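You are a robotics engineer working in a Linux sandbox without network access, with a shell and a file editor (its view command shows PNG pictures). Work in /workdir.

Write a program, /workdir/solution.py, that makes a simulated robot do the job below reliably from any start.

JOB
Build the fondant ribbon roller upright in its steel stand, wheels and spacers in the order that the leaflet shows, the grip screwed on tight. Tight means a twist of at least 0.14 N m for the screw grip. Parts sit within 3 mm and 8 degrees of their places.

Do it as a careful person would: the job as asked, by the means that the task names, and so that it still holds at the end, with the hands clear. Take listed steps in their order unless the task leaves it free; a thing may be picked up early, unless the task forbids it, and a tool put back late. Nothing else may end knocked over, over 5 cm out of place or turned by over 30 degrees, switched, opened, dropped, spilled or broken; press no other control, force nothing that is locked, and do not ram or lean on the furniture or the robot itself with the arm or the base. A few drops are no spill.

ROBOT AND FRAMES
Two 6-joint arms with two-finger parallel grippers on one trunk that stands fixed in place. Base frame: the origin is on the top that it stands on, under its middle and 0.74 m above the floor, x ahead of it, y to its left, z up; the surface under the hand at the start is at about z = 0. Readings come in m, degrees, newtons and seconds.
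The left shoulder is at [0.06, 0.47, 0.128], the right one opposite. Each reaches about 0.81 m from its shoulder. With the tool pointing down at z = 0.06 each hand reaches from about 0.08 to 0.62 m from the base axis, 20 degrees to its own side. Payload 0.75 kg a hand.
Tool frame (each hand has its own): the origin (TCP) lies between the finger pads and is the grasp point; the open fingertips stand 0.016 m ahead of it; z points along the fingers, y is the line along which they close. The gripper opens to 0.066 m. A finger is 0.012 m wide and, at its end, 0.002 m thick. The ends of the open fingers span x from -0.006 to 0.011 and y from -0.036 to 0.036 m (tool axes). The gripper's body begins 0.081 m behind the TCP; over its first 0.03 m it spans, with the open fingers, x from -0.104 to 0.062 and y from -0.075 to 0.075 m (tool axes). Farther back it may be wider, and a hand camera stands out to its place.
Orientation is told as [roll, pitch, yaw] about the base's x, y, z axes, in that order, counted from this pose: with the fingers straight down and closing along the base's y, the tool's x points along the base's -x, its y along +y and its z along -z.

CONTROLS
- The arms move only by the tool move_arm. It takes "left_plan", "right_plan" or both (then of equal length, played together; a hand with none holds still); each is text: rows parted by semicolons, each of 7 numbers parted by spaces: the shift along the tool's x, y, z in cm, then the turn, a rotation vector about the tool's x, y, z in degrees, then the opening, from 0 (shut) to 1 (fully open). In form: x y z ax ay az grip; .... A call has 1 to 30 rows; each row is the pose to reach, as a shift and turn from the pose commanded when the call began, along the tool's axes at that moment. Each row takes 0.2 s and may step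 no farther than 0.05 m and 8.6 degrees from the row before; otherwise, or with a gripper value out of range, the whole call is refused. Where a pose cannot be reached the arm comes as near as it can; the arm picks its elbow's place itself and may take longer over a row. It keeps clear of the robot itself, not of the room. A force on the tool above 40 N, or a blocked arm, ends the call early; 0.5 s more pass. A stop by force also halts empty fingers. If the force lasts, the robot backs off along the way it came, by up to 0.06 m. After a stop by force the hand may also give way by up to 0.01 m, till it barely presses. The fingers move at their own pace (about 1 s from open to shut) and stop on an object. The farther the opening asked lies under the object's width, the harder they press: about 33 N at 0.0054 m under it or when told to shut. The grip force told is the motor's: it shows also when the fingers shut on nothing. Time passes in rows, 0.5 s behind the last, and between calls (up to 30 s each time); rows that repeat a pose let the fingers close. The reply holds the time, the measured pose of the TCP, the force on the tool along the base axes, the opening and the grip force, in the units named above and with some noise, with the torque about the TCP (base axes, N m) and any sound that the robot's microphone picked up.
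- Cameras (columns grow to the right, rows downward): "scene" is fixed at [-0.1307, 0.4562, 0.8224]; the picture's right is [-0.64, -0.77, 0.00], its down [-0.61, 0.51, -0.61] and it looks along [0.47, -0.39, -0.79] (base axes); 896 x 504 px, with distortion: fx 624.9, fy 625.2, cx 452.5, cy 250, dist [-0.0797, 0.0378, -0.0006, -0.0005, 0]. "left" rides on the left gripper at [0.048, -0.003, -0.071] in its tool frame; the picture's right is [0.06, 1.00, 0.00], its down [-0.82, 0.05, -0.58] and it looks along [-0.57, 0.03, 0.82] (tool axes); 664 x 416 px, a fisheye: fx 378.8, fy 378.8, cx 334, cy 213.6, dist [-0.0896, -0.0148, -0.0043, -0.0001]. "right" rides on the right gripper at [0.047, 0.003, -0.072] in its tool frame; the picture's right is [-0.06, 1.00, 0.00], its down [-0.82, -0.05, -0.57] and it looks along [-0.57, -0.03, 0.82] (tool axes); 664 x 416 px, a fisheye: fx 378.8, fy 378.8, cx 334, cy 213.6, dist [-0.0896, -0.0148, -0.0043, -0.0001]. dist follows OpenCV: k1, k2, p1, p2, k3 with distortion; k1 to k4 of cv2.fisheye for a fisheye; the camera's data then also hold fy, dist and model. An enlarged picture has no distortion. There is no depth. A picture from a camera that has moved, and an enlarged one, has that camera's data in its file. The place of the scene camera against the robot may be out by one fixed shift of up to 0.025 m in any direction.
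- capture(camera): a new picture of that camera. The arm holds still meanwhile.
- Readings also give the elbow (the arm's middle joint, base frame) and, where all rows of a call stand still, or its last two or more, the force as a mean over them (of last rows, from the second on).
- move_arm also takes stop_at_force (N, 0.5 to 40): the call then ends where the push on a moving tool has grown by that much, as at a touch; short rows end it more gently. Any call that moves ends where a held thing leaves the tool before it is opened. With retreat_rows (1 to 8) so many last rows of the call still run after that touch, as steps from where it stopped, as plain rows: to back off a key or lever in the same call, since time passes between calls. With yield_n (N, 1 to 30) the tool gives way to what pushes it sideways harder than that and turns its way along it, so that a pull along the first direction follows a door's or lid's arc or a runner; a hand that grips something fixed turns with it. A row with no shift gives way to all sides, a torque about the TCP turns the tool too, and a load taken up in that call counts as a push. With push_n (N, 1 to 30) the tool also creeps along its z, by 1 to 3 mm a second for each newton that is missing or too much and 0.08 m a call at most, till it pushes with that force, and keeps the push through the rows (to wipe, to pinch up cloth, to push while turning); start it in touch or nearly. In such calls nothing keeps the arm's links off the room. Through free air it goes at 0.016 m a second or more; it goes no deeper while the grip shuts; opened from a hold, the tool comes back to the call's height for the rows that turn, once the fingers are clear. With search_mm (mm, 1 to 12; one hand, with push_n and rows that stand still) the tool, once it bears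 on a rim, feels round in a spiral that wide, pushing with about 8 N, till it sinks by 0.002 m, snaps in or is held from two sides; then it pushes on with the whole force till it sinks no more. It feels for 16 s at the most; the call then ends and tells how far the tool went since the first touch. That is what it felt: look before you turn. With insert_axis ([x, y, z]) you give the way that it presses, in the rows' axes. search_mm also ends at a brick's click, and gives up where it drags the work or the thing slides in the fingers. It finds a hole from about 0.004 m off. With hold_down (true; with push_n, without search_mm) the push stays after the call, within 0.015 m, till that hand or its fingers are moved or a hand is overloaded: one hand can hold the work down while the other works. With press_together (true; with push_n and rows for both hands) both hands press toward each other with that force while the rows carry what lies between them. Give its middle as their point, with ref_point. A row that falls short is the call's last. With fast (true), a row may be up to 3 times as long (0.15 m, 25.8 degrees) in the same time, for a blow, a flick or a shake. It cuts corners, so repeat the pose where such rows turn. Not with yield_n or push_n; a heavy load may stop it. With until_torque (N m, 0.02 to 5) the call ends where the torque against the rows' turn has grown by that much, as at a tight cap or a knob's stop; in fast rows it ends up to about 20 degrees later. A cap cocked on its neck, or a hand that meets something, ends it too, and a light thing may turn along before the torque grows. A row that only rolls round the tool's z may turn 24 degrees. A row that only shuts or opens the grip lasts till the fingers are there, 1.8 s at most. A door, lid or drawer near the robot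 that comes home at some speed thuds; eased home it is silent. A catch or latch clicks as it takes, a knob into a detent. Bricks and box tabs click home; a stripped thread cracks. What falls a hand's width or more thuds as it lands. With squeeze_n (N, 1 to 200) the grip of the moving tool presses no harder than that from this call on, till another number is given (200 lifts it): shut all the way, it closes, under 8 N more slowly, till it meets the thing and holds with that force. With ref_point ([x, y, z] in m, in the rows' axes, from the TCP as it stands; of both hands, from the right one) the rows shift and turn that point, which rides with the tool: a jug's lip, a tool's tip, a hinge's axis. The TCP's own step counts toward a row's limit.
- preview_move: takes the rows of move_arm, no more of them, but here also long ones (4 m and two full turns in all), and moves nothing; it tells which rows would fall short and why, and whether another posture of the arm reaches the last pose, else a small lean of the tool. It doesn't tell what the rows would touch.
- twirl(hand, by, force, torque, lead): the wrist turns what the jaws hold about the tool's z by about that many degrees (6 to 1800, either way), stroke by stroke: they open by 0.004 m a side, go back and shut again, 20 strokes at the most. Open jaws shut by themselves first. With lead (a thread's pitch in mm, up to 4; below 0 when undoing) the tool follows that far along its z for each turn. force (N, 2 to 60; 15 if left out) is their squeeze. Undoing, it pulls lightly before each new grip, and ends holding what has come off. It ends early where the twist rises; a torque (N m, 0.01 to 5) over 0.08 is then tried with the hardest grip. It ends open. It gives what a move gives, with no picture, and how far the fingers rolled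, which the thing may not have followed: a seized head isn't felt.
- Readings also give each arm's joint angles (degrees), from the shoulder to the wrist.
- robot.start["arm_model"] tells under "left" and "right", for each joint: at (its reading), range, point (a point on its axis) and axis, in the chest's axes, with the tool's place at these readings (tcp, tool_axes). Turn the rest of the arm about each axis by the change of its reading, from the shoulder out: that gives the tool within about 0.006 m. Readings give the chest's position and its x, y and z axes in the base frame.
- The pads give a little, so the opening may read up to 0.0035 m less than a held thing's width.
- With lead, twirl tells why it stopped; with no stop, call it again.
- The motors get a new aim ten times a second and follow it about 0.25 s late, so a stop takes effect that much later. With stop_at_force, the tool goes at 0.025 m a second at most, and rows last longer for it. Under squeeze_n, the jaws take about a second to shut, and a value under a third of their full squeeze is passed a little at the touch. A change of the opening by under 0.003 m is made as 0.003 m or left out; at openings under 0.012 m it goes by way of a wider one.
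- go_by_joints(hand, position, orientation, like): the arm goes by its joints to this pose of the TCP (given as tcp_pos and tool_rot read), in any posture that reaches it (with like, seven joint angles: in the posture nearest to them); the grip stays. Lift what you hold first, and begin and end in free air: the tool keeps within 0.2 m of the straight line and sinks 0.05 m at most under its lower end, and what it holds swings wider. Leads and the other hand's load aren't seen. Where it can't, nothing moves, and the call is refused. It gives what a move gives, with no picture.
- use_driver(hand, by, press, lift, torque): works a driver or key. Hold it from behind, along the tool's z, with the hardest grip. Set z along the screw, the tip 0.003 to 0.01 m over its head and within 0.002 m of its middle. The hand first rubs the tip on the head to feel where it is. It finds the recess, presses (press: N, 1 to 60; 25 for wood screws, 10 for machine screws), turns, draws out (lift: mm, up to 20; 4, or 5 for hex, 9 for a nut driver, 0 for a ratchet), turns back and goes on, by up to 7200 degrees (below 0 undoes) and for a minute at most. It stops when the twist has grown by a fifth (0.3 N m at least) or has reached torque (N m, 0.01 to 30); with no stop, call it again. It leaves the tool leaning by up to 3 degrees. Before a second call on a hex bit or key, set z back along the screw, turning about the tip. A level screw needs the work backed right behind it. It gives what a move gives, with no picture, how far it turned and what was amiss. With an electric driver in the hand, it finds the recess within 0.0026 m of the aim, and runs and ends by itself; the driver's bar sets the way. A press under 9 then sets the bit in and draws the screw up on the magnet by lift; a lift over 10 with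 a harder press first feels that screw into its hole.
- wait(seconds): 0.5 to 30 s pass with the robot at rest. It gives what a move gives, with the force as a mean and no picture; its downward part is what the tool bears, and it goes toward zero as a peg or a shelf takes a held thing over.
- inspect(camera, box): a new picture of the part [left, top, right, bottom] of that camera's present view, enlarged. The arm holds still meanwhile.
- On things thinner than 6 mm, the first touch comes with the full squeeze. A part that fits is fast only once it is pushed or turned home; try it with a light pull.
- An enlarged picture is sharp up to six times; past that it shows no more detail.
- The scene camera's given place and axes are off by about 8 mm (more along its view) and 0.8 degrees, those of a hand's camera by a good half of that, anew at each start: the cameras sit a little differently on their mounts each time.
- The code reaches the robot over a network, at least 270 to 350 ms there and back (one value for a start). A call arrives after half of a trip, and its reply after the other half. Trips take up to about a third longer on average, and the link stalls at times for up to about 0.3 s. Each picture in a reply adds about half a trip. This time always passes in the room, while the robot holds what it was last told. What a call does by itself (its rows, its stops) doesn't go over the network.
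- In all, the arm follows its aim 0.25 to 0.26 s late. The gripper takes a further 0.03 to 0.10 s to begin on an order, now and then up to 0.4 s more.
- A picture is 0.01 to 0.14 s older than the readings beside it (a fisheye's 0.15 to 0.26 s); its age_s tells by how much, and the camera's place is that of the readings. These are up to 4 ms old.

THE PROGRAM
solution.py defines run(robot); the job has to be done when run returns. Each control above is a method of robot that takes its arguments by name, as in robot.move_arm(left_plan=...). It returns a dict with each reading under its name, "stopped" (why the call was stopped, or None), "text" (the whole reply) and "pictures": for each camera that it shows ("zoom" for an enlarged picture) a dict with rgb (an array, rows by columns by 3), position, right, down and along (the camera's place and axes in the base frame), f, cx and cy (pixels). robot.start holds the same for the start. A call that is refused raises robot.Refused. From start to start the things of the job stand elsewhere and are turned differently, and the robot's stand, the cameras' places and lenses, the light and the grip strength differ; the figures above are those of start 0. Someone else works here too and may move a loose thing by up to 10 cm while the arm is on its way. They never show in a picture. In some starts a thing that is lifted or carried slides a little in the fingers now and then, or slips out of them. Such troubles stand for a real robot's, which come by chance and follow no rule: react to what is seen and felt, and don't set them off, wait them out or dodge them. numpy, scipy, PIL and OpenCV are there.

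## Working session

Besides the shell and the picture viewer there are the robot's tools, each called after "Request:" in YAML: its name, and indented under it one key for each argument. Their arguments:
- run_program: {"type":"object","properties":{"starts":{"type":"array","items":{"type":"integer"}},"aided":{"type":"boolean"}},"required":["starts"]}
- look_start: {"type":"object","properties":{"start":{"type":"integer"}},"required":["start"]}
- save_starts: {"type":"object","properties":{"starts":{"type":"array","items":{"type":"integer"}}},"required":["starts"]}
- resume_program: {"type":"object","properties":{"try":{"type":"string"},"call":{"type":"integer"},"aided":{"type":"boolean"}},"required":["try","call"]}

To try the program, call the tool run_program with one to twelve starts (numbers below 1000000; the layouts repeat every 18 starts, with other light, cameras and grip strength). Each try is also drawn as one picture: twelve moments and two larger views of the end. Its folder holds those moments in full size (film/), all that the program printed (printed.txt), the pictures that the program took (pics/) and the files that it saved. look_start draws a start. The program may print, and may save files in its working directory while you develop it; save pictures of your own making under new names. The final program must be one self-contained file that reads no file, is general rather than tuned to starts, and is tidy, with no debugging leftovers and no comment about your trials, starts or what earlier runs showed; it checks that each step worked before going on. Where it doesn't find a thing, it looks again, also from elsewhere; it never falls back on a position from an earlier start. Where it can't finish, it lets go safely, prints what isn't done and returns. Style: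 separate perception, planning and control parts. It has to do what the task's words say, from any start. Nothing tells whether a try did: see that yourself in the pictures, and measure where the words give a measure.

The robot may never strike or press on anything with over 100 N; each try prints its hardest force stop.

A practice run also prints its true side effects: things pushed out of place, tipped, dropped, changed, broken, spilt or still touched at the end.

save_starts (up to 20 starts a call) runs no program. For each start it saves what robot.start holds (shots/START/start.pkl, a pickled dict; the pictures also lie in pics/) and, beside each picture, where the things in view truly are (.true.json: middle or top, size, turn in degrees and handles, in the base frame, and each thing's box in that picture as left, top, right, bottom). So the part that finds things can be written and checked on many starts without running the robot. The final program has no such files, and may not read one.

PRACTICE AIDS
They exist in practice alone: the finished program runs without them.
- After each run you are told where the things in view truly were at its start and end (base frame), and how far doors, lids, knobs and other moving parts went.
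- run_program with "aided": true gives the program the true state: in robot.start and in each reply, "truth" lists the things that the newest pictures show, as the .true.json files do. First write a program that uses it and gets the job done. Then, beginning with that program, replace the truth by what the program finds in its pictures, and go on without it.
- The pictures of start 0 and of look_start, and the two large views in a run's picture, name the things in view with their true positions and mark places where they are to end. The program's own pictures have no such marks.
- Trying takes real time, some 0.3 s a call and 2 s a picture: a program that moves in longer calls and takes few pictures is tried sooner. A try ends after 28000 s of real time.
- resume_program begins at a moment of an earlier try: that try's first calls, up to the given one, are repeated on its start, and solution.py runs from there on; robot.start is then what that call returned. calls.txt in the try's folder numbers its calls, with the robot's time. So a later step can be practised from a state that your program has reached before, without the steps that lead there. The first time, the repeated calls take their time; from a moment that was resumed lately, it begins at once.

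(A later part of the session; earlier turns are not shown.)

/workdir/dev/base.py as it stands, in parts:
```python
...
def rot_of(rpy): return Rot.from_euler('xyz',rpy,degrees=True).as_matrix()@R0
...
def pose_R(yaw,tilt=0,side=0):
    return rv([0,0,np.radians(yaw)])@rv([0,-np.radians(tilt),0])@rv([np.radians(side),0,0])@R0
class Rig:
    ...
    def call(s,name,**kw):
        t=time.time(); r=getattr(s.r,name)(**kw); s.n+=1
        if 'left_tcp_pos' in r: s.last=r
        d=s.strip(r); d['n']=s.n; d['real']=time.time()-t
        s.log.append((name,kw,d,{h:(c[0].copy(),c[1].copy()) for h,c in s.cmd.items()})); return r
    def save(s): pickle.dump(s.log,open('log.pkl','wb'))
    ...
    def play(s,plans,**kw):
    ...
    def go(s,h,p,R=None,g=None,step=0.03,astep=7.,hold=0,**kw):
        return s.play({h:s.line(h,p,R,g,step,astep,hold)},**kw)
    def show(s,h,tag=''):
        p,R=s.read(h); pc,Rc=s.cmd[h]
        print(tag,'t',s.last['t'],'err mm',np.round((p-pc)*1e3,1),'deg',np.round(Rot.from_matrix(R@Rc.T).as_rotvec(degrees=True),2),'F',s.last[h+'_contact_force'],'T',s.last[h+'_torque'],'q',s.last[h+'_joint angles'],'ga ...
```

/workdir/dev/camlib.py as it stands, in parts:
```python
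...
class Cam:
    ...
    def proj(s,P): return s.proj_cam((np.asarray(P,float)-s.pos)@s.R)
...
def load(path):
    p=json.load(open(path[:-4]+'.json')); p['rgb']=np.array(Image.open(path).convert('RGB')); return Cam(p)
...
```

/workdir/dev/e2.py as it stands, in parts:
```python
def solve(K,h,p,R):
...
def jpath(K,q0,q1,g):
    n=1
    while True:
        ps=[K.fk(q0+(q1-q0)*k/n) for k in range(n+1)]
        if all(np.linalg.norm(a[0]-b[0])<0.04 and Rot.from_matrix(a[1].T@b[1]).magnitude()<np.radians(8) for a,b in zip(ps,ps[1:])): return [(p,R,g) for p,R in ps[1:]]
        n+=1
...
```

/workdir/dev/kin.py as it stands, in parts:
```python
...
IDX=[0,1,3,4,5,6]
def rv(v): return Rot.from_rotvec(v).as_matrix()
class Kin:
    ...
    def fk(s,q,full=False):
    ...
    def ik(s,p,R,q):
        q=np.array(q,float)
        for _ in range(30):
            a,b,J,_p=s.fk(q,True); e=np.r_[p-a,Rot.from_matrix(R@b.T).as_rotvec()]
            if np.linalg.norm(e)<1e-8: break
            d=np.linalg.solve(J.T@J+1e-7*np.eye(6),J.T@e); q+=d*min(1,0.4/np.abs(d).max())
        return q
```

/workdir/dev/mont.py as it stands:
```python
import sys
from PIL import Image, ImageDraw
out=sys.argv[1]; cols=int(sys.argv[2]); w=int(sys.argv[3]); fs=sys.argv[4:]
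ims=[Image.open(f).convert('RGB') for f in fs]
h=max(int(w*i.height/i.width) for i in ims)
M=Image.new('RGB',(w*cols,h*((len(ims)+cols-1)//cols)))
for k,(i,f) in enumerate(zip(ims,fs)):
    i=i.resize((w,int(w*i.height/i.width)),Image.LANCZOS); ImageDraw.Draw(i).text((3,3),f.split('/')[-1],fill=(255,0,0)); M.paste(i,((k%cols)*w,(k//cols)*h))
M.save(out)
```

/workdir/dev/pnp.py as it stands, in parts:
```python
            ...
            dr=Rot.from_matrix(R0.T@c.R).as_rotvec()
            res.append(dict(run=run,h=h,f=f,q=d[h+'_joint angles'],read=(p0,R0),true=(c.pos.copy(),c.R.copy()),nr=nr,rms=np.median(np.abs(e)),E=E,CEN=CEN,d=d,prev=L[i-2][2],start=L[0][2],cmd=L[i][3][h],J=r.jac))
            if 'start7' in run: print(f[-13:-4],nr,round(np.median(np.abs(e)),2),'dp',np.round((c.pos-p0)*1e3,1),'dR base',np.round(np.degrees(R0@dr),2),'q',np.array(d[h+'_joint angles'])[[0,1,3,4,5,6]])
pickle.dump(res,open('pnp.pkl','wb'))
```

```bash
cd /workdir/dev; cat > fitm.py <<'EOF'
import pickle,sys
from camlib import *; from kin import *; from base import rot_of
from scipy.optimize import least_squares
np.set_printoptions(linewidth=200,suppress=True,precision=2)
res=pickle.load(open('pnp.pkl','rb'))
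def grav(K,q):
    p,R,J,pts=K.fk(q,True); ax=J[3:].T
    ms=[(1,.8,(pts[1]+pts[2])/2),(2,.35,(pts[2]+pts[3])/2),(3,.4,pts[4]*.7+pts[3]*.3),(4,.12,(pts[4]+pts[5])/2),(5,.55,p+R@np.array([-.012,0,-.1]))]
    return np.array([sum(m*np.cross(c-pts[i],[0,0,-9.81])@ax[i] for k,m,c in ms if k>=i) for i in range(6)])
for run in sorted({r['run'] for r in res}):
  for h in ('left','right'):
    D=[r for r in res if r['run']==run and r['h']==h and r['rms']<.62 and np.linalg.norm(r['true'][0]-r['read'][0])<.03]
    K=Kin(D[0]['start'],h)
    for r in D:
        p=np.array(r['d'][h+'_tcp_pos']); R=rot_of(r['d'][h+'_tool_rot']); r['Tc']=(R.T@(r['read'][0]-p),R.T@r['read'][1])
    tc=np.mean([r['Tc'][0] for r in D],0); Rc=Rot.from_matrix([r['Tc'][1] for r in D]).mean().as_matrix()
    last=None
    for r in D:
        R=r['read'][1]@Rc.T; r['qq']=K.ik(r['read'][0]-R@tc,R,np.radians(r['q'])[IDX]); r['g']=grav(K,r['qq'])
        r['dir']=np.sign(r['qq']-np.radians(r['prev'][h+'_joint angles'])[IDX])
    def model(x,r):
        q=r['qq']+np.radians(x[:6]+x[12:18]*r['g']+x[18:24]*r['dir']+x[24:30]*np.tanh(r['g']/.05)); p,R=K.fk(q)
        return p+R@(tc+x[6:9]*1e-3),R@rv(np.radians(x[9:12]))@Rc
    for label,free in (('offs',range(12)),('+grav',[*range(12),13,14,15,16]),('+dir',[*range(12),13,14,15,16,*range(18,24)]),('+sgn',[*range(12),13,14,15,16,27,28,29])):
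        free=list(free); sig=np.r_[[3]*6,[4]*3,[.5]*3,[3]*6,[1]*12]
        def err(y):
            x=np.zeros(30); x[free]=y; E=[]
            for r in D:
                p,R=model(x,r); E.append(np.r_[Rot.from_matrix(R@r['true'][1].T).as_rotvec(),p-r['true'][0]])
            return np.array(E)
        def f(y):
            E=err(y); out=[]
            for e,r in zip(E,D):
                C=np.linalg.inv(r['J'].T@r['J'])*9+np.diag([.001**2]*3+[.0003**2]*3); out.append(np.linalg.solve(np.linalg.cholesky(C),e))
            return np.r_[np.ravel(out),y/sig[free]]
        o=least_squares(f,np.zeros(len(free)),loss='soft_l1'); E=err(o.x)
        print(run[-7:],h,len(D),label,'cost %.0f'%o.cost,'medabs deg',np.degrees(np.median(np.abs(E[:,:3]),0)),'mm',np.median(np.abs(E[:,3:]),0)*1e3); print('     ',o.x[:6],o.x[6:9],o.x[9:12],o.x[12:])
EOF
python3 fitm.py
```

```text
Traceback (most recent call last):
  File "/workdir/dev/fitm.py", line 20, in <module>
    r['dir']=np.sign(r['qq']-np.radians(r['prev'][h+'_joint angles'])[IDX])
                                        ~~~~~~~~~^^^^^^^^^^^^^^^^^^^
KeyError: 'left_joint angles'
```

```bash
cd /workdir/dev; sed -i "s/prev=L\[i-2\]\[2\]/prev=[l[2] for l in L[:i-1] if 'left_tcp_pos' in l[2]][-1]/; s/if 'start7' in run: print/if 0: print/" pnp.py; python3 pnp.py ../runs/005_start* 2>/dev/null; python3 fitm.py
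```

```text
start13 left 25 offs cost 16 medabs deg [0.15 0.25 0.11] mm [1.14 0.82 0.87]
      [-0.18 -0.23  0.11  0.73  0.19 -0.25] [-2.07  0.02  5.56] [-0.42 -0.38  0.01] []
start13 left 25 +grav cost 15 medabs deg [0.17 0.25 0.11] mm [1.18 0.81 0.85]
      [-0.18 -0.3   0.54  0.72  0.09 -0.25] [-2.12  0.02  5.09] [-0.41 -0.35  0.01] [ 0.01 -0.09 -0.08 -0.06]
start13 left 25 +dir cost 14 medabs deg [0.15 0.28 0.1 ] mm [1.14 0.87 0.72]
      [-0.17 -0.35  0.78  0.71  0.03 -0.27] [-2.14  0.11  5.05] [-0.4  -0.35  0.01] [ 0.01 -0.14 -0.2  -0.08  0.   -0.02 -0.02 -0.02 -0.01 -0.04]
start13 left 25 +sgn cost 15 medabs deg [0.16 0.24 0.11] mm [1.16 0.78 0.87]
      [-0.17 -0.33  0.49  0.72  0.1  -0.24] [-2.16  0.02  5.22] [-0.41 -0.35  0.01] [ 0.01 -0.08 -0.22 -0.03  0.02 -0.    0.02]
start13 right 24 offs cost 27 medabs deg [0.15 0.14 0.05] mm [0.76 1.14 0.57]
      [ 0.48  0.55 -0.45 -1.66  0.49  1.25] [-0.56 -1.53  0.29] [0.28 0.1  0.05] []
start13 right 24 +grav cost 18 medabs deg [0.12 0.18 0.04] mm [0.94 0.96 0.5 ]
      [ 0.49  1.03 -0.56 -1.66  0.38  1.28] [ 0.01 -1.49 -0.35] [ 0.3  -0.    0.05] [-0.07  0.06 -0.48 -0.33]
start13 right 24 +dir cost 17 medabs deg [0.1  0.18 0.04] mm [0.91 0.81 0.46]
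      [ 0.52  1.05 -0.71 -1.68  0.39  1.3 ] [ 0.2  -1.41 -0.42] [ 0.3  -0.01  0.05] [-0.07  0.09 -0.45 -0.24 -0.02 -0.01 -0.02  0.    0.    0.  ]
start13 right 24 +sgn cost 18 medabs deg [0.11 0.2  0.05] mm [1.02 0.83 0.5 ]
      [ 0.49  1.07 -0.64 -1.66  0.39  1.27] [ 0.11 -1.48 -0.44] [ 0.31 -0.01  0.05] [-0.08  0.07 -0.25 -0.3  -0.04 -0.   -0.13]
_start2 left 25 offs cost 32 medabs deg [0.13 0.36 0.07] mm [2.4  1.49 0.94]
      [ 0.37  0.37 -0.2  -1.28 -0.32 -0.72] [ 4.84 -4.43 -3.91] [ 0.27 -0.17  0.06] []
_start2 left 25 +grav cost 24 medabs deg [0.19 0.36 0.07] mm [2.33 1.46 0.89]
      [ 0.44  0.34 -1.15 -1.36 -0.47 -0.66] [ 4.63 -4.35 -4.63] [ 0.28 -0.12  0.05] [ 0.    0.34 -0.69 -0.41]
_start2 left 25 +dir cost 22 medabs deg [0.14 0.33 0.07] mm [2.18 1.4  1.03]
      [ 0.46  0.29 -1.46 -1.39 -0.45 -0.64] [ 4.52 -4.42 -4.46] [ 0.28 -0.1   0.05] [ 0.01  0.43 -0.79 -0.34  0.01 -0.03 -0.03 -0.02  0.   -0.01]
_start2 left 25 +sgn cost 23 medabs deg [0.2  0.29 0.07] mm [2.24 1.49 0.87]
      [ 0.45  0.3  -0.97 -1.38 -0.51 -0.65] [ 4.76 -4.34 -4.52] [ 0.29 -0.14  0.05] [ 0.    0.3  -1.09 -0.24  0.06 -0.01 -0.21]
_start2 right 21 offs cost 18 medabs deg [0.08 0.3  0.06] mm [1.37 0.58 0.48]
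      [ 0.44  0.33 -0.08 -0.53 -0.87  0.73] [-3.72 -1.29  5.8 ] [-0.03 -0.35  0.03] []
_start2 right 21 +grav cost 16 medabs deg [0.08 0.18 0.06] mm [1.12 0.53 0.42]
      [ 0.45 -0.18  0.44 -0.55 -1.01  0.75] [-4.37 -1.02  6.3 ] [ 0.02 -0.22  0.03] [ 0.04 -0.09  0.04  0.55]
_start2 right 21 +dir cost 15 medabs deg [0.07 0.18 0.06] mm [1.06 0.53 0.47]
      [ 0.46 -0.17  0.38 -0.56 -1.    0.77] [-4.38 -0.89  6.32] [ 0.03 -0.21  0.03] [ 0.04 -0.08 -0.02  0.61  0.01  0.01  0.02 -0.    0.02  0.03]
_start2 right 21 +sgn cost 15 medabs deg [0.08 0.16 0.07] mm [0.91 0.48 0.42]
      [ 0.47 -0.21  0.77 -0.56 -1.12  0.77] [-4.36 -0.9   5.95] [ 0.03 -0.24  0.03] [ 0.04 -0.14 -0.5   0.53  0.08 -0.02 -0.3 ]
_start7 left 25 offs cost 81 medabs deg [0.21 0.44 0.12] mm [2.96 2.14 0.73]
      [ 0.71 -0.76  0.84  0.06 -1.55 -3.56] [3.22 2.39 2.49] [-0.35  0.22  0.04] []
_start7 left 25 +grav cost 45 medabs deg [0.38 0.43 0.08] mm [2.81 2.36 0.99]
      [ 0.56 -1.61  0.64  0.2  -1.06 -3.64] [3.46 2.13 2.79] [-0.35  0.29  0.04] [ 0.21 -0.08  1.58  1.06]
_start7 left 25 +dir cost 42 medabs deg [0.33 0.35 0.11] mm [3.13 2.43 1.04]
      [ 0.53 -1.66 -0.37  0.21 -1.05 -3.67] [3.51 1.91 2.88] [-0.36  0.29  0.04] [ 0.22  0.22  1.54  0.9   0.05 -0.03 -0.06  0.01 -0.03  0.05]
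_start7 left 25 +sgn cost 44 medabs deg [0.37 0.44 0.08] mm [2.93 2.43 1.03]
      [ 0.55 -1.54  0.64  0.21 -1.06 -3.65] [3.5  2.17 2.63] [-0.34  0.29  0.04] [ 0.2  -0.09  1.48  1.62  0.01 -0.08 -0.04]
_start7 right 15 offs cost 21 medabs deg [0.2  0.23 0.14] mm [1.56 1.28 0.76]
      [ 1.32  0.48 -0.21 -3.37 -0.83  3.08] [-5.14  1.02  3.44] [-0.08 -0.63  0.04] []
_start7 right 15 +grav cost 20 medabs deg [0.16 0.23 0.15] mm [1.61 1.11 0.56]
      [ 1.32  0.49 -1.4  -3.39 -0.68  3.07] [-5.09  0.99  3.72] [-0.09 -0.59  0.05] [ 0.01  0.28 -0.11  0.14]
_start7 right 15 +dir cost 18 medabs deg [0.15 0.27 0.11] mm [1.62 0.85 1.08]
      [ 1.31  0.53 -0.91 -3.36 -0.7   3.04] [-5.12  1.24  3.58] [-0.05 -0.59  0.04] [-0.01  0.14  0.17  0.33  0.    0.09  0.03  0.04 -0.01  0.05]
_start7 right 15 +sgn cost 19 medabs deg [0.12 0.25 0.11] mm [1.76 0.76 0.79]
      [ 1.3   0.57 -1.76 -3.37 -0.57  3.01] [-5.07  1.18  3.77] [-0.04 -0.56  0.04] [ 0.01  0.34  0.03  0.28 -0.04 -0.04  0.64]
```

```bash
cd /workdir/dev && sed -n '1,/^def run/p' e2.py | head -n -1 > common.py && cat > e3.py <<'EOF'
def run(robot):
    g=Rig(robot)
    T=robot.start['truth']
    if isinstance(T,dict): T=T['things']
    Ks={h:Kin(robot.start,h) for h in ('left','right')}
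    def get(n,k=0): return np.array(sorted([t['centre'] for t in T if t['name']==n])[k])
    def to(h,p,R,gr=1.):
        K=Ks[h]; q0=K.ik(*g.cmd[h],np.radians(g.last[h+'_joint angles'])[IDX]); q1=solve(K,h,p,R)
        g.play({h:jpath(K,q0,q1,gr)+[(p,R,gr)]})
    def view(h,tgt,yaw,tilt,dist,half,tag):
        R=pose_R(yaw,tilt); a=R@np.array([-.62,0,.78]); a/=np.linalg.norm(a); p=tgt-a*dist-R@np.array([.048,0,-.071])
        up=np.r_[p[:2],max(p[2],0.2)]
        if solve(Ks[h],h,p,R) is None or solve(Ks[h],h,up,R) is None: print('skip',tag); return
        to(h,up,R); g.go(h,p,R,hold=2)
        c=g.call('capture',camera=h)['pictures'][h]; X=tgt-c['position']; u=334+379*(X@c['right'])/(X@c['along']); v=213+379*(X@c['down'])/(X@c['along']); s=379*half/dist
        g.call('inspect',camera=h,box=[int(u-s),int(max(0,v-s)),int(u+s),int(v+s)]); print(g.n,tag); g.go(h,up,R)
    h='left'
    st=np.array([.30,.12,.04]); sp=get('roller spindle')*[1,1,0]
    view(h,get('edge wheel',0),-60,-30,.15,.045,'edge top')
    view(h,get('stitch wheel',1),-20,-30,.15,.045,'stitch top')
    view(h,get('wavy wheel'),-20,-30,.15,.045,'wavy top')
    view(h,get('edge wheel',0),10,35,.16,.045,'edge side')
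    view(h,get('stitch wheel',0),20,35,.16,.045,'stitch side')
    view(h,get('wavy wheel'),-20,33,.16,.045,'wavy side')
    view(h,sp+[0,0,.14],-70,50,.15,.04,'tip side')
    view(h,sp+[0,0,.07],-70,45,.2,.1,'spindle side')
    view(h,sp+[0,0,.154],-50,-30,.14,.03,'tip top')
    view(h,st,-60,-30,.24,.06,'stand top')
    view(h,st,-10,15,.18,.06,'stand obl')
    view(h,get('screw grip'),-70,-25,.16,.045,'grip top')
    view(h,get('screw grip'),-90,35,.16,.045,'grip end')
    view(h,get('washer',0),-80,-10,.16,.04,'washer obl')
    view(h,get('washer',0),-70,38,.17,.04,'washer side')
    view(h,get('medium spacer'),-70,35,.17,.06,'medium side')
    to(h,np.array([.3,.35,.25]),pose_R(-20))
    for gr in (1,.75,.5,.3,.15,0):
        g.go(h,g.cmd[h][0],g=gr,hold=3); g.show(h); g.call('inspect',camera=h,box=[134,16,534,416]); print(g.n,'fingers',gr)
    g.save()
EOF
cat base.py kin.py common.py e3.py > ../solution.py
```

```text
(no output)
```

Request:
run_program:
  starts: [9]
  aided: true

```text
start 9: the program ran to its end; ended at 104 s after 73 calls; force stops 0; side effects: none; picture: runs/006_start9/film.png
truly, at the start (base frame, m): roller spindle middle [0.365, 0.149, 0.077], turned -97.0 degrees; washer middle [0.291, 0.012, 0.022], turned -79.0 degrees; edge wheel middle [0.303, 0.259, 0.023], turned -89.0 degrees; narrow spacer middle [0.174, -0.075, 0.023], turned -79.0 degrees; stitch wheel middle [0.212, 0.342, 0.023], turned -89.0 degrees; medium spacer middle [0.227, -0.001, 0.025], turned -79.0 degrees; stitch wheel middle [0.392, 0.344, 0.023], turned -89.0 degrees; narrow spacer middle [0.239, -0.062, 0.023], turned -79.0 degrees; edge wheel middle [0.213, 0.258, 0.023], turned -89.0 degrees; wide spacer middle [0.304, -0.049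, 0.03], turned -79.0 degrees; wavy wheel middle [0.302, 0.343, 0.023], turned -89.0 degrees; washer middle [0.162, -0.014, 0.022], turned -79.0 degrees; screw grip middle [0.123, 0.11, 0.015], turned -129.0 degrees; pinstriped tier middle [0.308, -0.49, 0.054], turned -90.0 degrees; cake leaflet middle [0.582, -0.32, 0.133], turned -90.0 degrees; long dowel straw middle [0.246, -0.297, 0.067], turned 90.0 degrees
truly, at the end (base frame, m): roller spindle middle [0.365, 0.149, 0.077], turned -97.0 degrees; washer middle [0.291, 0.012, 0.022], turned -79.0 degrees; edge wheel middle [0.303, 0.259, 0.023], turned -89.0 degrees; narrow spacer middle [0.174, -0.075, 0.023], turned -79.0 degrees; stitch wheel middle [0.212, 0.342, 0.023], turned -89.0 degrees; medium spacer middle [0.227, -0.001, 0.025], turned -79.0 degrees; stitch wheel middle [0.392, 0.344, 0.023], turned -89.0 degrees; narrow spacer middle [0.239, -0.062, 0.023], turned -79.0 degrees; edge wheel middle [0.213, 0.258, 0.023], turned -89.0 degrees; wide spacer middle [0.304, -0.049, 0.03], turned -79.0 degrees; wavy wheel middle [0.302, 0.343, 0.023], turned -89.0 degrees; washer middle [0.162, -0.014, 0.022], turned -79.0 degrees; screw grip middle [0.123, 0.11, 0.015], turned -129.0 degrees; pinstriped tier middle [0.308, -0.49, 0.054], turned -90.0 degrees; nozzle cover middle [0.323, 0.417, 0.021], turned 90.0 degrees; nozzle cover middle [0.253, 0.417, 0.021], turned 90.0 degrees
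4 edge top
9 stitch top
14 wavy top
19 edge side
24 stitch side
29 wavy side
34 tip side
39 spindle side
skip tip top
44 stand top
49 stand obl
54 grip top
skip grip end
59 washer obl
skip washer side
skip medium side
 t 91.4 err mm [ 0.6 -1.7  5. ] deg [ 0.4   0.49 -0.5 ] F [6.6, -3.6, 3.8] T [0.1, 0.21, -0.02] q [26.9, -16.3, 0.0, 102.1, -0.1, 94.9, 6.4] gap 0.066 0.1
63 fingers 1
 t 93.8 err mm [ 1.2 -0.8  4.9] deg [ 0.15  0.69 -0.1 ] F [3.4, -3.3, 1.9] T [0.08, -0.03, 0.02] q [26.5, -16.4, 0.0, 102.1, 0.1, 94.9, 6.4] gap 0.05 0.0
65 fingers 0.75
 t 96.1 err mm [ 1.1 -0.5  5. ] deg [0.21 0.56 0.  ] F [6.0, -3.3, 2.3] T [0.0, 0.08, 0.03] q [26.5, -16.4, 0.0, 102.1, 0.1, 94.9, 6.4] gap 0.033 0.0
67 fingers 0.5
 t 98.4 err mm [ 0.7 -1.1  5.1] deg [ 0.3   0.53 -0.1 ] F [3.5, -1.7, 0.6] T [0.0, 0.09, -0.05] q [26.7, -16.5, 0.0, 102.2, 0.0, 94.9, 6.5] gap 0.0201 0.1
69 fingers 0.3
 t 100.7 err mm [ 0.8 -0.8  5.2] deg [ 0.36  0.4  -0.1 ] F [3.2, -1.4, 0.8] T [0.01, 0.14, -0.04] q [26.7, -16.5, 0.0, 102.2, -0.1, 94.9, 6.5] gap 0.01 0.0
71 fingers 0.15
 t 103.0 err mm [ 0.7 -0.8  5.3] deg [ 0.08  0.5  -0.1 ] F [3.6, -1.8, 2.4] T [0.1, 0.21, 0.05] q [26.5, -16.5, 0.0, 102.2, 0.1, 94.9, 6.4] gap 0.0 25.5
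73 fingers 0
```

```bash
cd /workdir/dev; P=../runs/006_start9/pics; python3 mont.py /tmp/a.png 3 560 $(ls $P/*zoom.png | head -6); python3 mont.py /tmp/b.png 3 560 $(ls $P/*zoom.png | head -12 | tail -6); python3 mont.py /tmp/c.png 3 500 $(ls $P/*zoom.png | tail -6)
```

```text
(no output)
```

View /tmp/a.png

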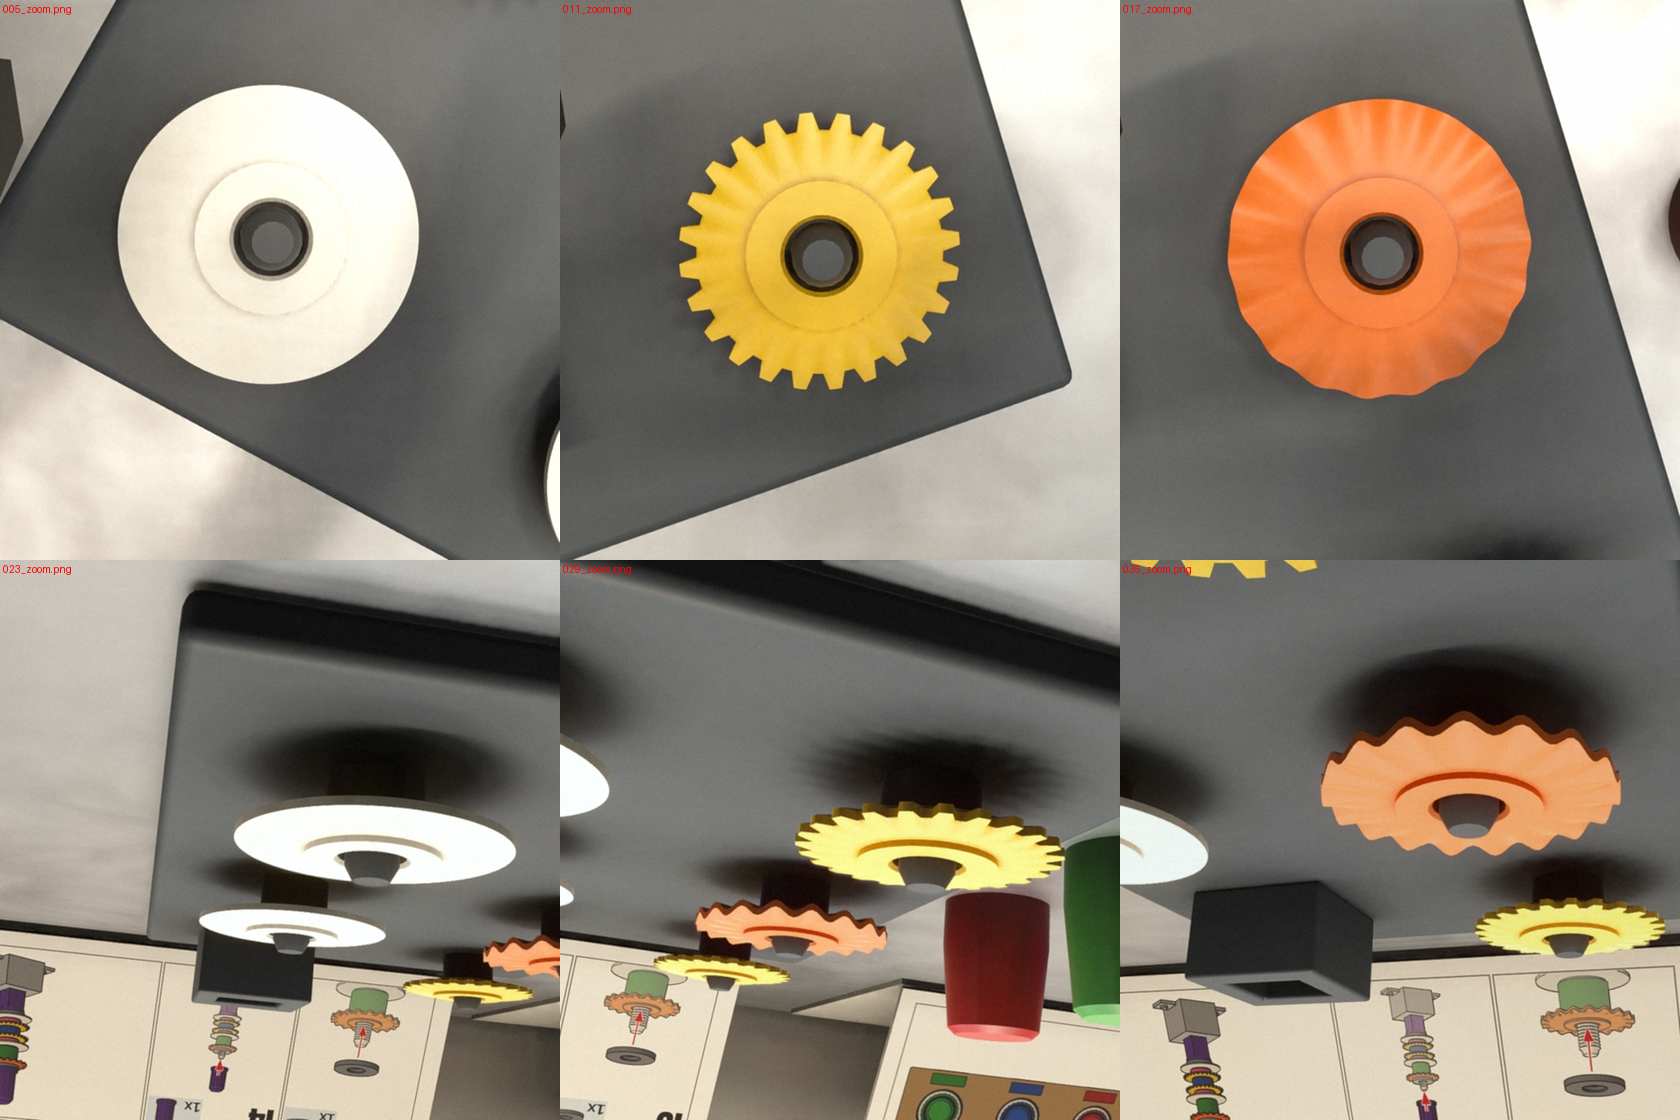

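View /tmp/b.png

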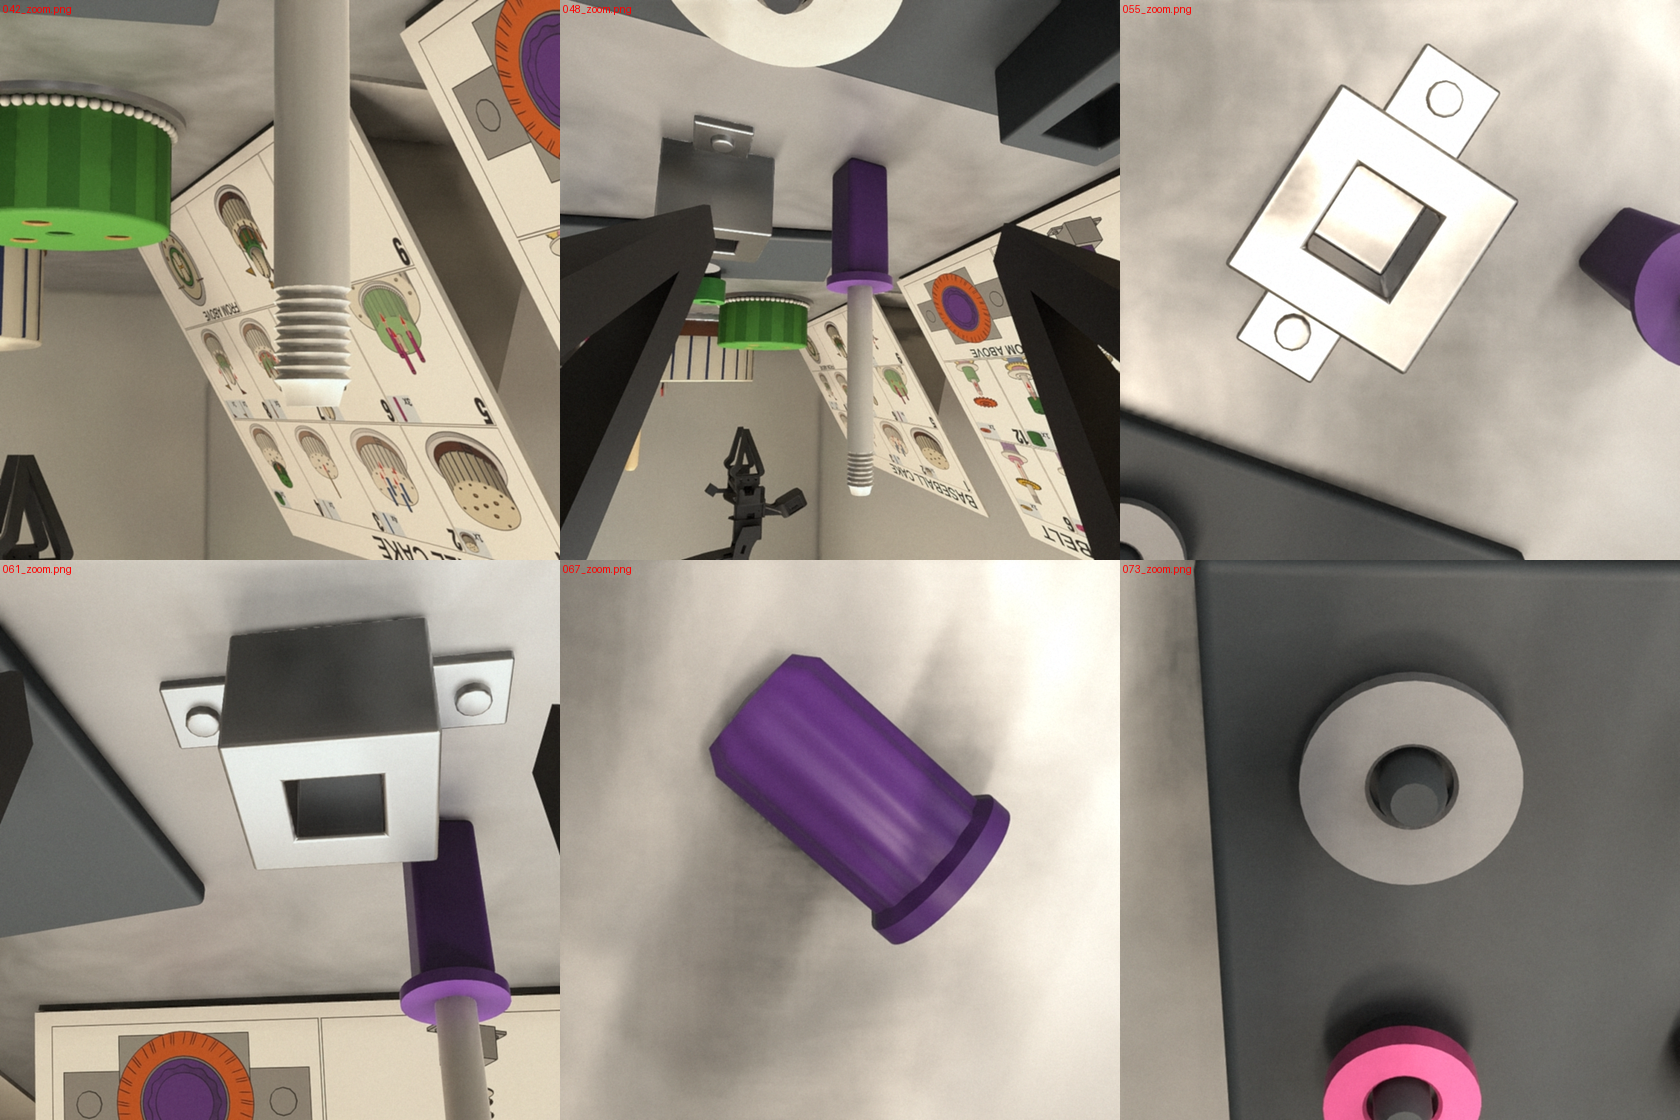

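View /tmp/c.png

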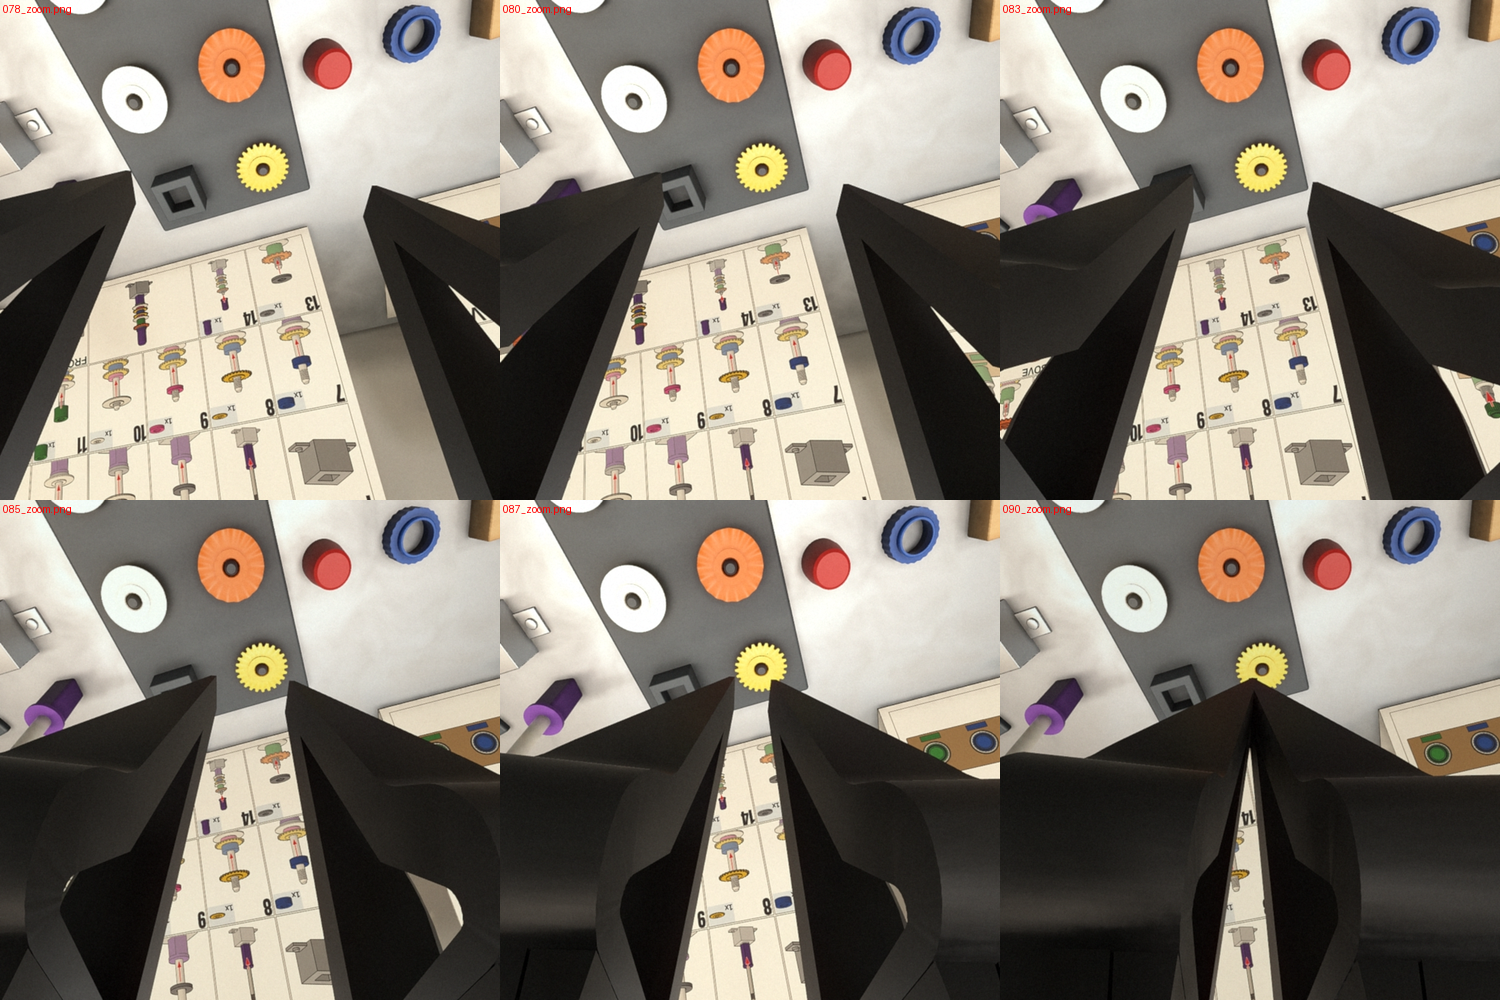

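```bash
cd /workdir/dev; cat > ba.py <<'EOF'
import pickle,sys
from camlib import *; from kin import *; from base import rot_of
from scipy.optimize import least_squares
np.set_printoptions(linewidth=200,suppress=True,precision=2)
res=pickle.load(open('pnp.pkl','rb'))
def grav(K,q):
    p,R,J,pts=K.fk(q,True); ax=J[3:].T
    ms=[(1,.8,(pts[1]+pts[2])/2),(2,.35,(pts[2]+pts[3])/2),(3,.4,pts[4]*.7+pts[3]*.3),(4,.12,(pts[4]+pts[5])/2),(5,.55,p+R@np.array([-.012,0,-.1]))]
    return np.array([sum(m*np.cross(c-pts[i],[0,0,-9.81])@ax[i] for k,m,c in ms if k>=i) for i in range(6)])
GEO={'edge wheel':(.026,.0238),'stitch wheel':(.023,.0238),'wavy wheel':(.026,.0238),'washer':(.017,.024),'narrow spacer':(.014,.025),'medium spacer':(.014,.030),'wide spacer':(.014,.039)}
NAMES=list(GEO)
def centre(c,img,C,r,fing):
    # top-face centre seen in the picture, as a pixel
    a=np.linspace(0,2*np.pi,96,endpoint=False); e=np.stack([np.cos(a),np.sin(a),0*a],1); s=np.arange(-.0035,.00351,.00025); C=C.copy()
    for it in range(3):
        S=c.proj(C+e[:,None]*(r+s)[None,:,None]).astype(np.float32)
        if cv2.remap(fing,S[...,0],S[...,1],cv2.INTER_NEAREST,borderValue=1).max()>0: return None
        pr=cv2.remap(img,S[...,0],S[...,1],cv2.INTER_CUBIC).sum(2)
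        pr=(pr+np.roll(pr,1,0)+np.roll(pr,-1,0)+np.roll(pr,2,0))/4
        g=-np.gradient(pr,axis=1); g=np.maximum(g,0); g=np.maximum(g-.5*g.max(1,keepdims=True),0); d=(g*s).sum(1)/(g.sum(1)+1e-9)
        aa=a-np.pi/96; A=np.stack([np.cos(aa),np.sin(aa),1+0*a],1); w=np.ones(96)
        for k in range(4): x=np.linalg.lstsq(A*w[:,None],d*w,rcond=None)[0]; rr=d-A@x; w=1/np.sqrt(1+(rr/.0004)**2)
        C[:2]+=x[:2]
    return c.proj(C),x[2],np.std(rr)
for run in sorted({r['run'] for r in res}):
  for h in ('left','right'):
    D=[r for r in res if r['run']==run and r['h']==h and r['rms']<.62 and np.linalg.norm(r['true'][0]-r['read'][0])<.03]
    K=Kin(D[0]['start'],h); T=D[0]['start']['truth']; T=T['things'] if isinstance(T,dict) else T; rings=[t for t in T if t['name'] in GEO]
    CEN=np.array([[*t['centre'][:2],GEO[t['name']][1]] for t in rings]); cls=np.array([NAMES.index(t['name']) for t in rings])
    mx=np.max([np.array(Image.open(r['f'])).max(2) for r in D],0); fing=cv2.dilate((mx<75).astype(np.uint8),np.ones((3,3),np.uint8))
    for r in D:
        p=np.array(r['d'][h+'_tcp_pos']); R=rot_of(r['d'][h+'_tool_rot']); r['Tc']=(R.T@(r['read'][0]-p),R.T@r['read'][1])
    tc=np.mean([r['Tc'][0] for r in D],0); Rc=Rot.from_matrix([r['Tc'][1] for r in D]).mean().as_matrix(); rad=[[] for n in NAMES]
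    for r in D:
        R=r['read'][1]@Rc.T; r['qq']=K.ik(r['read'][0]-R@tc,R,np.radians(r['q'])[IDX]); r['g']=grav(K,r['qq'])
        r['dir']=np.sign(r['qq']-np.radians(r['prev'][h+'_joint angles'])[IDX])
        c=r['c']=load(r['f']); c.pos,c.R=r['true']; img=c.rgb.astype(np.float32); ob=[]
        for k,t in enumerate(rings):
            v=c.pos-CEN[k]
            if v[2]/np.linalg.norm(v)<.7 or -v@c.R[:,2]<.05: continue
            o=centre(c,img,CEN[k],GEO[t['name']][0],fing)
            if o and o[2]<.0008: ob.append((k,*o[0])); rad[cls[k]].append(o[1])
        r['ob']=np.array(ob).reshape(-1,3)
    D=[r for r in D if len(r['ob'])>=2]
    print('radius bias',[round(np.median(x)*1e3,2) if x else None for x in rad])
    N=30+22+7+3
    def model(x,r):
        q=r['qq']+np.radians(x[:6]+x[12:18]*r['g']+x[18:24]*r['dir']+x[24:30]*np.tanh(r['g']/.05)); p,R=K.fk(q)
        return p+R@(tc+x[6:9]*1e-3),R@rv(np.radians(x[9:12]))@Rc
    b=[*range(12),*range(30,59)]
    for label,free in (('offs',b),('+grav',b+[13,14,15,16]),('+dir',b+[13,14,15,16,*range(18,24)]),('+sgn',b+[13,14,15,16,27,28,29]),('+intr',b+[13,14,15,16,59,60,61])):
        sig=np.r_[[3]*6,[4]*3,[.5]*3,[3]*6,[1]*12,[.3]*22,[.5]*7,3,3,3]
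        def err(y):
            x=np.zeros(N); x[free]=y; E=[]; P=CEN+np.c_[x[30:52].reshape(11,2),x[52:59][cls]]*1e-3
            for r in D:
                c=r['c']; c.pos,c.R=model(x,r); c.f=c.fy=378.8+x[59]; c.cx=334+x[60]; c.cy=213.6+x[61]; E.append(c.proj(P[r['ob'][:,0].astype(int)])-r['ob'][:,1:])
            return E
        o=least_squares(lambda y:np.r_[np.concatenate(err(y)).ravel()/.2,y/sig[free]],np.zeros(len(free)),loss='soft_l1'); E=err(o.x); x=np.zeros(N); x[free]=o.x
        print(run[-7:],h,len(D),label,'cost %.0f'%o.cost,'n',sum(map(len,E)),'rms px %.2f'%np.sqrt(np.mean(np.concatenate(E)**2)),'viewmean %.2f'%np.sqrt(np.mean([e.mean(0)**2 for e in E])),x[:6],x[6:9],o.x[41:],x[52:59] if label=='+grav' else '')
EOF
python3 ba.py
```

```text
radius bias [np.float64(0.26), np.float64(0.54), np.float64(0.06), np.float64(0.18), np.float64(0.21), np.float64(0.1), None]
start13 left 20 offs cost 54 n 88 rms px 0.16 viewmean 0.14 [-0.16 -0.1  -0.03  0.72  0.24 -0.26] [-1.88  0.17  4.25] [] 
start13 left 20 +grav cost 45 n 88 rms px 0.15 viewmean 0.13 [-0.16 -0.3   0.13  0.72  0.17 -0.26] [-1.78  0.08  3.68] [ 0.03 -0.01 -0.03 -0.08] [-0.33 -0.17 -0.04  0.09  0.23  0.05 -0.  ]
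start13 left 20 +dir cost 41 n 88 rms px 0.14 viewmean 0.12 [-0.15 -0.22  0.08  0.7   0.14 -0.27] [-1.62  0.17  3.42] [ 0.02  0.01 -0.17 -0.15 -0.   -0.02 -0.01 -0.01  0.    0.01] 
start13 left 20 +sgn cost 41 n 88 rms px 0.14 viewmean 0.12 [-0.17 -0.3  -0.11  0.73  0.22 -0.29] [-1.9   0.13  3.99] [ 0.02  0.05  0.09 -0.26 -0.01  0.02  0.3 ] 
start13 left 20 +intr cost 45 n 88 rms px 0.15 viewmean 0.13 [-0.17 -0.35  0.21  0.72  0.15 -0.23] [-1.89  0.06  3.62] [ 0.03 -0.02 -0.01 -0.08  0.13  0.42  0.79] 
radius bias [np.float64(0.47), np.float64(0.95), np.float64(0.2), np.float64(0.13), np.float64(0.22), np.float64(0.03), np.float64(0.09)]
start13 right 22 offs cost 140 n 113 rms px 0.22 viewmean 0.20 [ 0.33 -0.01  0.12 -1.57  0.3   1.16] [-0.55 -1.93  0.61] [] 
start13 right 22 +grav cost 94 n 113 rms px 0.20 viewmean 0.20 [ 0.36  1.06 -0.08 -1.57  0.3   1.19] [-0.21 -1.52 -1.25] [-0.11 -0.03 -0.7  -0.49] [ 0.67  0.18  0.17 -0.3  -0.32 -0.25 -0.21]
start13 right 22 +dir cost 91 n 113 rms px 0.20 viewmean 0.19 [ 0.37  1.01 -0.23 -1.58  0.3   1.21] [-0.1  -1.43 -1.23] [-0.1   0.02 -0.67 -0.51 -0.   -0.   -0.01 -0.   -0.   -0.01] 
start13 right 22 +sgn cost 84 n 113 rms px 0.20 viewmean 0.20 [ 0.37  1.2  -0.06 -1.57  0.29  1.22] [-0.07 -1.49 -1.54] [-0.12 -0.05 -0.41 -0.31 -0.05 -0.03 -0.  ] 
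start13 right 22 +intr cost 89 n 113 rms px 0.19 viewmean 0.18 [ 0.35  1.07 -0.01 -1.57  0.23  1.14] [-1.75 -1.65  0.33] [-0.1  -0.02 -0.76 -0.66 -2.53  0.66  0.94] 
radius bias [np.float64(0.3), np.float64(0.61), np.float64(0.16), np.float64(0.18), np.float64(0.21), np.float64(0.11), np.float64(0.25)]
_start2 left 21 offs cost 170 n 114 rms px 0.37 viewmean 0.30 [ 0.34 -0.02  0.19 -1.25 -0.56 -0.79] [ 4.65 -3.62 -3.61] [] 
_start2 left 21 +grav cost 144 n 114 rms px 0.30 viewmean 0.25 [ 0.39 -0.13 -0.9  -1.28 -0.42 -0.69] [ 4.54 -4.12 -2.68] [ 0.03  0.27 -0.1   0.23] [-1.16 -1.47 -1.72  0.53  0.85  0.47 -0.06]
_start2 left 21 +dir cost 136 n 114 rms px 0.29 viewmean 0.24 [ 0.41 -0.11 -1.08 -1.3  -0.44 -0.68] [ 4.7  -4.07 -3.09] [ 0.03  0.33 -0.23  0.12  0.   -0.02 -0.02 -0.01  0.   -0.02] 
_start2 left 21 +sgn cost 127 n 114 rms px 0.26 viewmean 0.23 [ 0.37 -0.03 -0.83 -1.26 -0.41 -0.7 ] [ 4.62 -4.12 -3.19] [ 0.02  0.24 -0.61  1.24  0.05 -0.1  -0.2 ] 
_start2 left 21 +intr cost 140 n 114 rms px 0.30 viewmean 0.25 [ 0.39 -0.15 -0.96 -1.27 -0.4  -0.6 ] [ 5.47 -4.09 -3.96] [ 0.03  0.29 -0.07  0.22  1.71  1.19 -0.05] 
radius bias [np.float64(0.65), np.float64(0.77), None, np.float64(0.16), np.float64(0.2), np.float64(0.12), np.float64(0.13)]
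_start2 right 19 offs cost 73 n 94 rms px 0.22 viewmean 0.19 [ 0.36  0.3  -0.12 -0.46 -0.85  0.58] [-4.58 -2.3   5.07] [] 
_start2 right 19 +grav cost 64 n 94 rms px 0.20 viewmean 0.17 [ 0.36 -0.21  0.04 -0.46 -0.9   0.57] [-4.97 -2.22  6.64] [0.04 0.01 0.34 0.22] [ 0.22  0.01  0.    0.08  0.03 -0.06 -0.06]
_start2 right 19 +dir cost 62 n 94 rms px 0.20 viewmean 0.16 [ 0.36 -0.23 -0.04 -0.46 -0.89  0.61] [-4.99 -2.06  7.03] [ 0.03  0.04  0.34  0.24  0.    0.   -0.   -0.01  0.    0.  ] 
_start2 right 19 +sgn cost 60 n 94 rms px 0.19 viewmean 0.17 [ 0.36 -0.18  0.28 -0.45 -0.93  0.58] [-4.91 -1.93  6.92] [ 0.03 -0.05  0.04  0.09  0.04  0.02 -0.1 ] 
_start2 right 19 +intr cost 63 n 94 rms px 0.20 viewmean 0.17 [ 0.36 -0.19 -0.05 -0.46 -0.88  0.46] [-4.96 -2.1   6.48] [0.04 0.03 0.35 0.19 0.25 1.49 1.57] 
radius bias [np.float64(0.24), np.float64(0.6), np.float64(0.09), np.float64(0.14), np.float64(0.21), np.float64(0.1), None]
_start7 left 21 offs cost 261 n 99 rms px 0.21 viewmean 0.18 [ 0.75  0.31 -0.62  0.01 -1.09 -4.11] [2.52 2.51 1.99] [] 
_start7 left 21 +grav cost 194 n 99 rms px 0.27 viewmean 0.23 [ 0.6  -1.    0.82  0.06 -1.1  -4.09] [2.38 2.25 2.85] [ 0.14 -0.26  1.03  0.95] [-0.17  0.05 -0.07  0.05  0.15  0.2   0.  ]
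_start7 left 21 +dir cost 179 n 99 rms px 0.26 viewmean 0.21 [ 0.57 -0.96 -0.25  0.08 -1.14 -4.12] [2.46 2.43 2.06] [ 0.15  0.07  0.98  0.68  0.01 -0.02 -0.04  0.01 -0.01  0.01] 
_start7 left 21 +sgn cost 189 n 99 rms px 0.28 viewmean 0.23 [ 0.56 -1.17  1.09  0.1  -1.1  -4.06] [2.12 2.1  3.07] [ 0.15 -0.32  1.38  1.49 -0.02 -0.05  0.29] 
_start7 left 21 +intr cost 192 n 99 rms px 0.27 viewmean 0.23 [ 0.6  -1.05  0.67  0.07 -1.07 -4.12] [3.45 2.17 1.62] [ 0.15 -0.23  1.07  1.    1.83 -0.19  0.1 ] 
radius bias [np.float64(0.19), np.float64(0.32), None, np.float64(0.13), np.float64(0.17), np.float64(0.09), np.float64(0.09)]
_start7 right 12 offs cost 45 n 59 rms px 0.19 viewmean 0.17 [ 1.28  0.18  0.1  -3.29 -1.01  3.  ] [-5.59  0.1   4.16] [] 
_start7 right 12 +grav cost 28 n 59 rms px 0.13 viewmean 0.10 [ 1.22  0.33 -0.07 -3.24 -0.78  2.83] [-5.64 -0.62  5.76] [-0.01 -0.08 -0.24  1.1 ] [-0.3   0.43  0.    0.18 -0.03  0.05 -0.15]
_start7 right 12 +dir cost 22 n 59 rms px 0.11 viewmean 0.08 [ 1.21  0.46 -0.   -3.23 -0.85  2.83] [-5.26 -0.39  4.53] [-0.02 -0.07 -0.25  0.59  0.01  0.01  0.    0.02 -0.    0.04] 
_start7 right 12 +sgn cost 26 n 59 rms px 0.13 viewmean 0.10 [ 1.21  0.49 -0.34 -3.24 -0.75  2.85] [-5.53 -0.09  5.22] [-0.02 -0.01 -0.7   0.84  0.05 -0.    0.15] 
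_start7 right 12 +intr cost 25 n 59 rms px 0.12 viewmean 0.10 [ 1.24  0.3  -0.05 -3.25 -0.75  2.66] [-4.99 -0.55  5.51] [-0.02 -0.09 -0.14  1.23  0.94  1.68 -2.72] 
```

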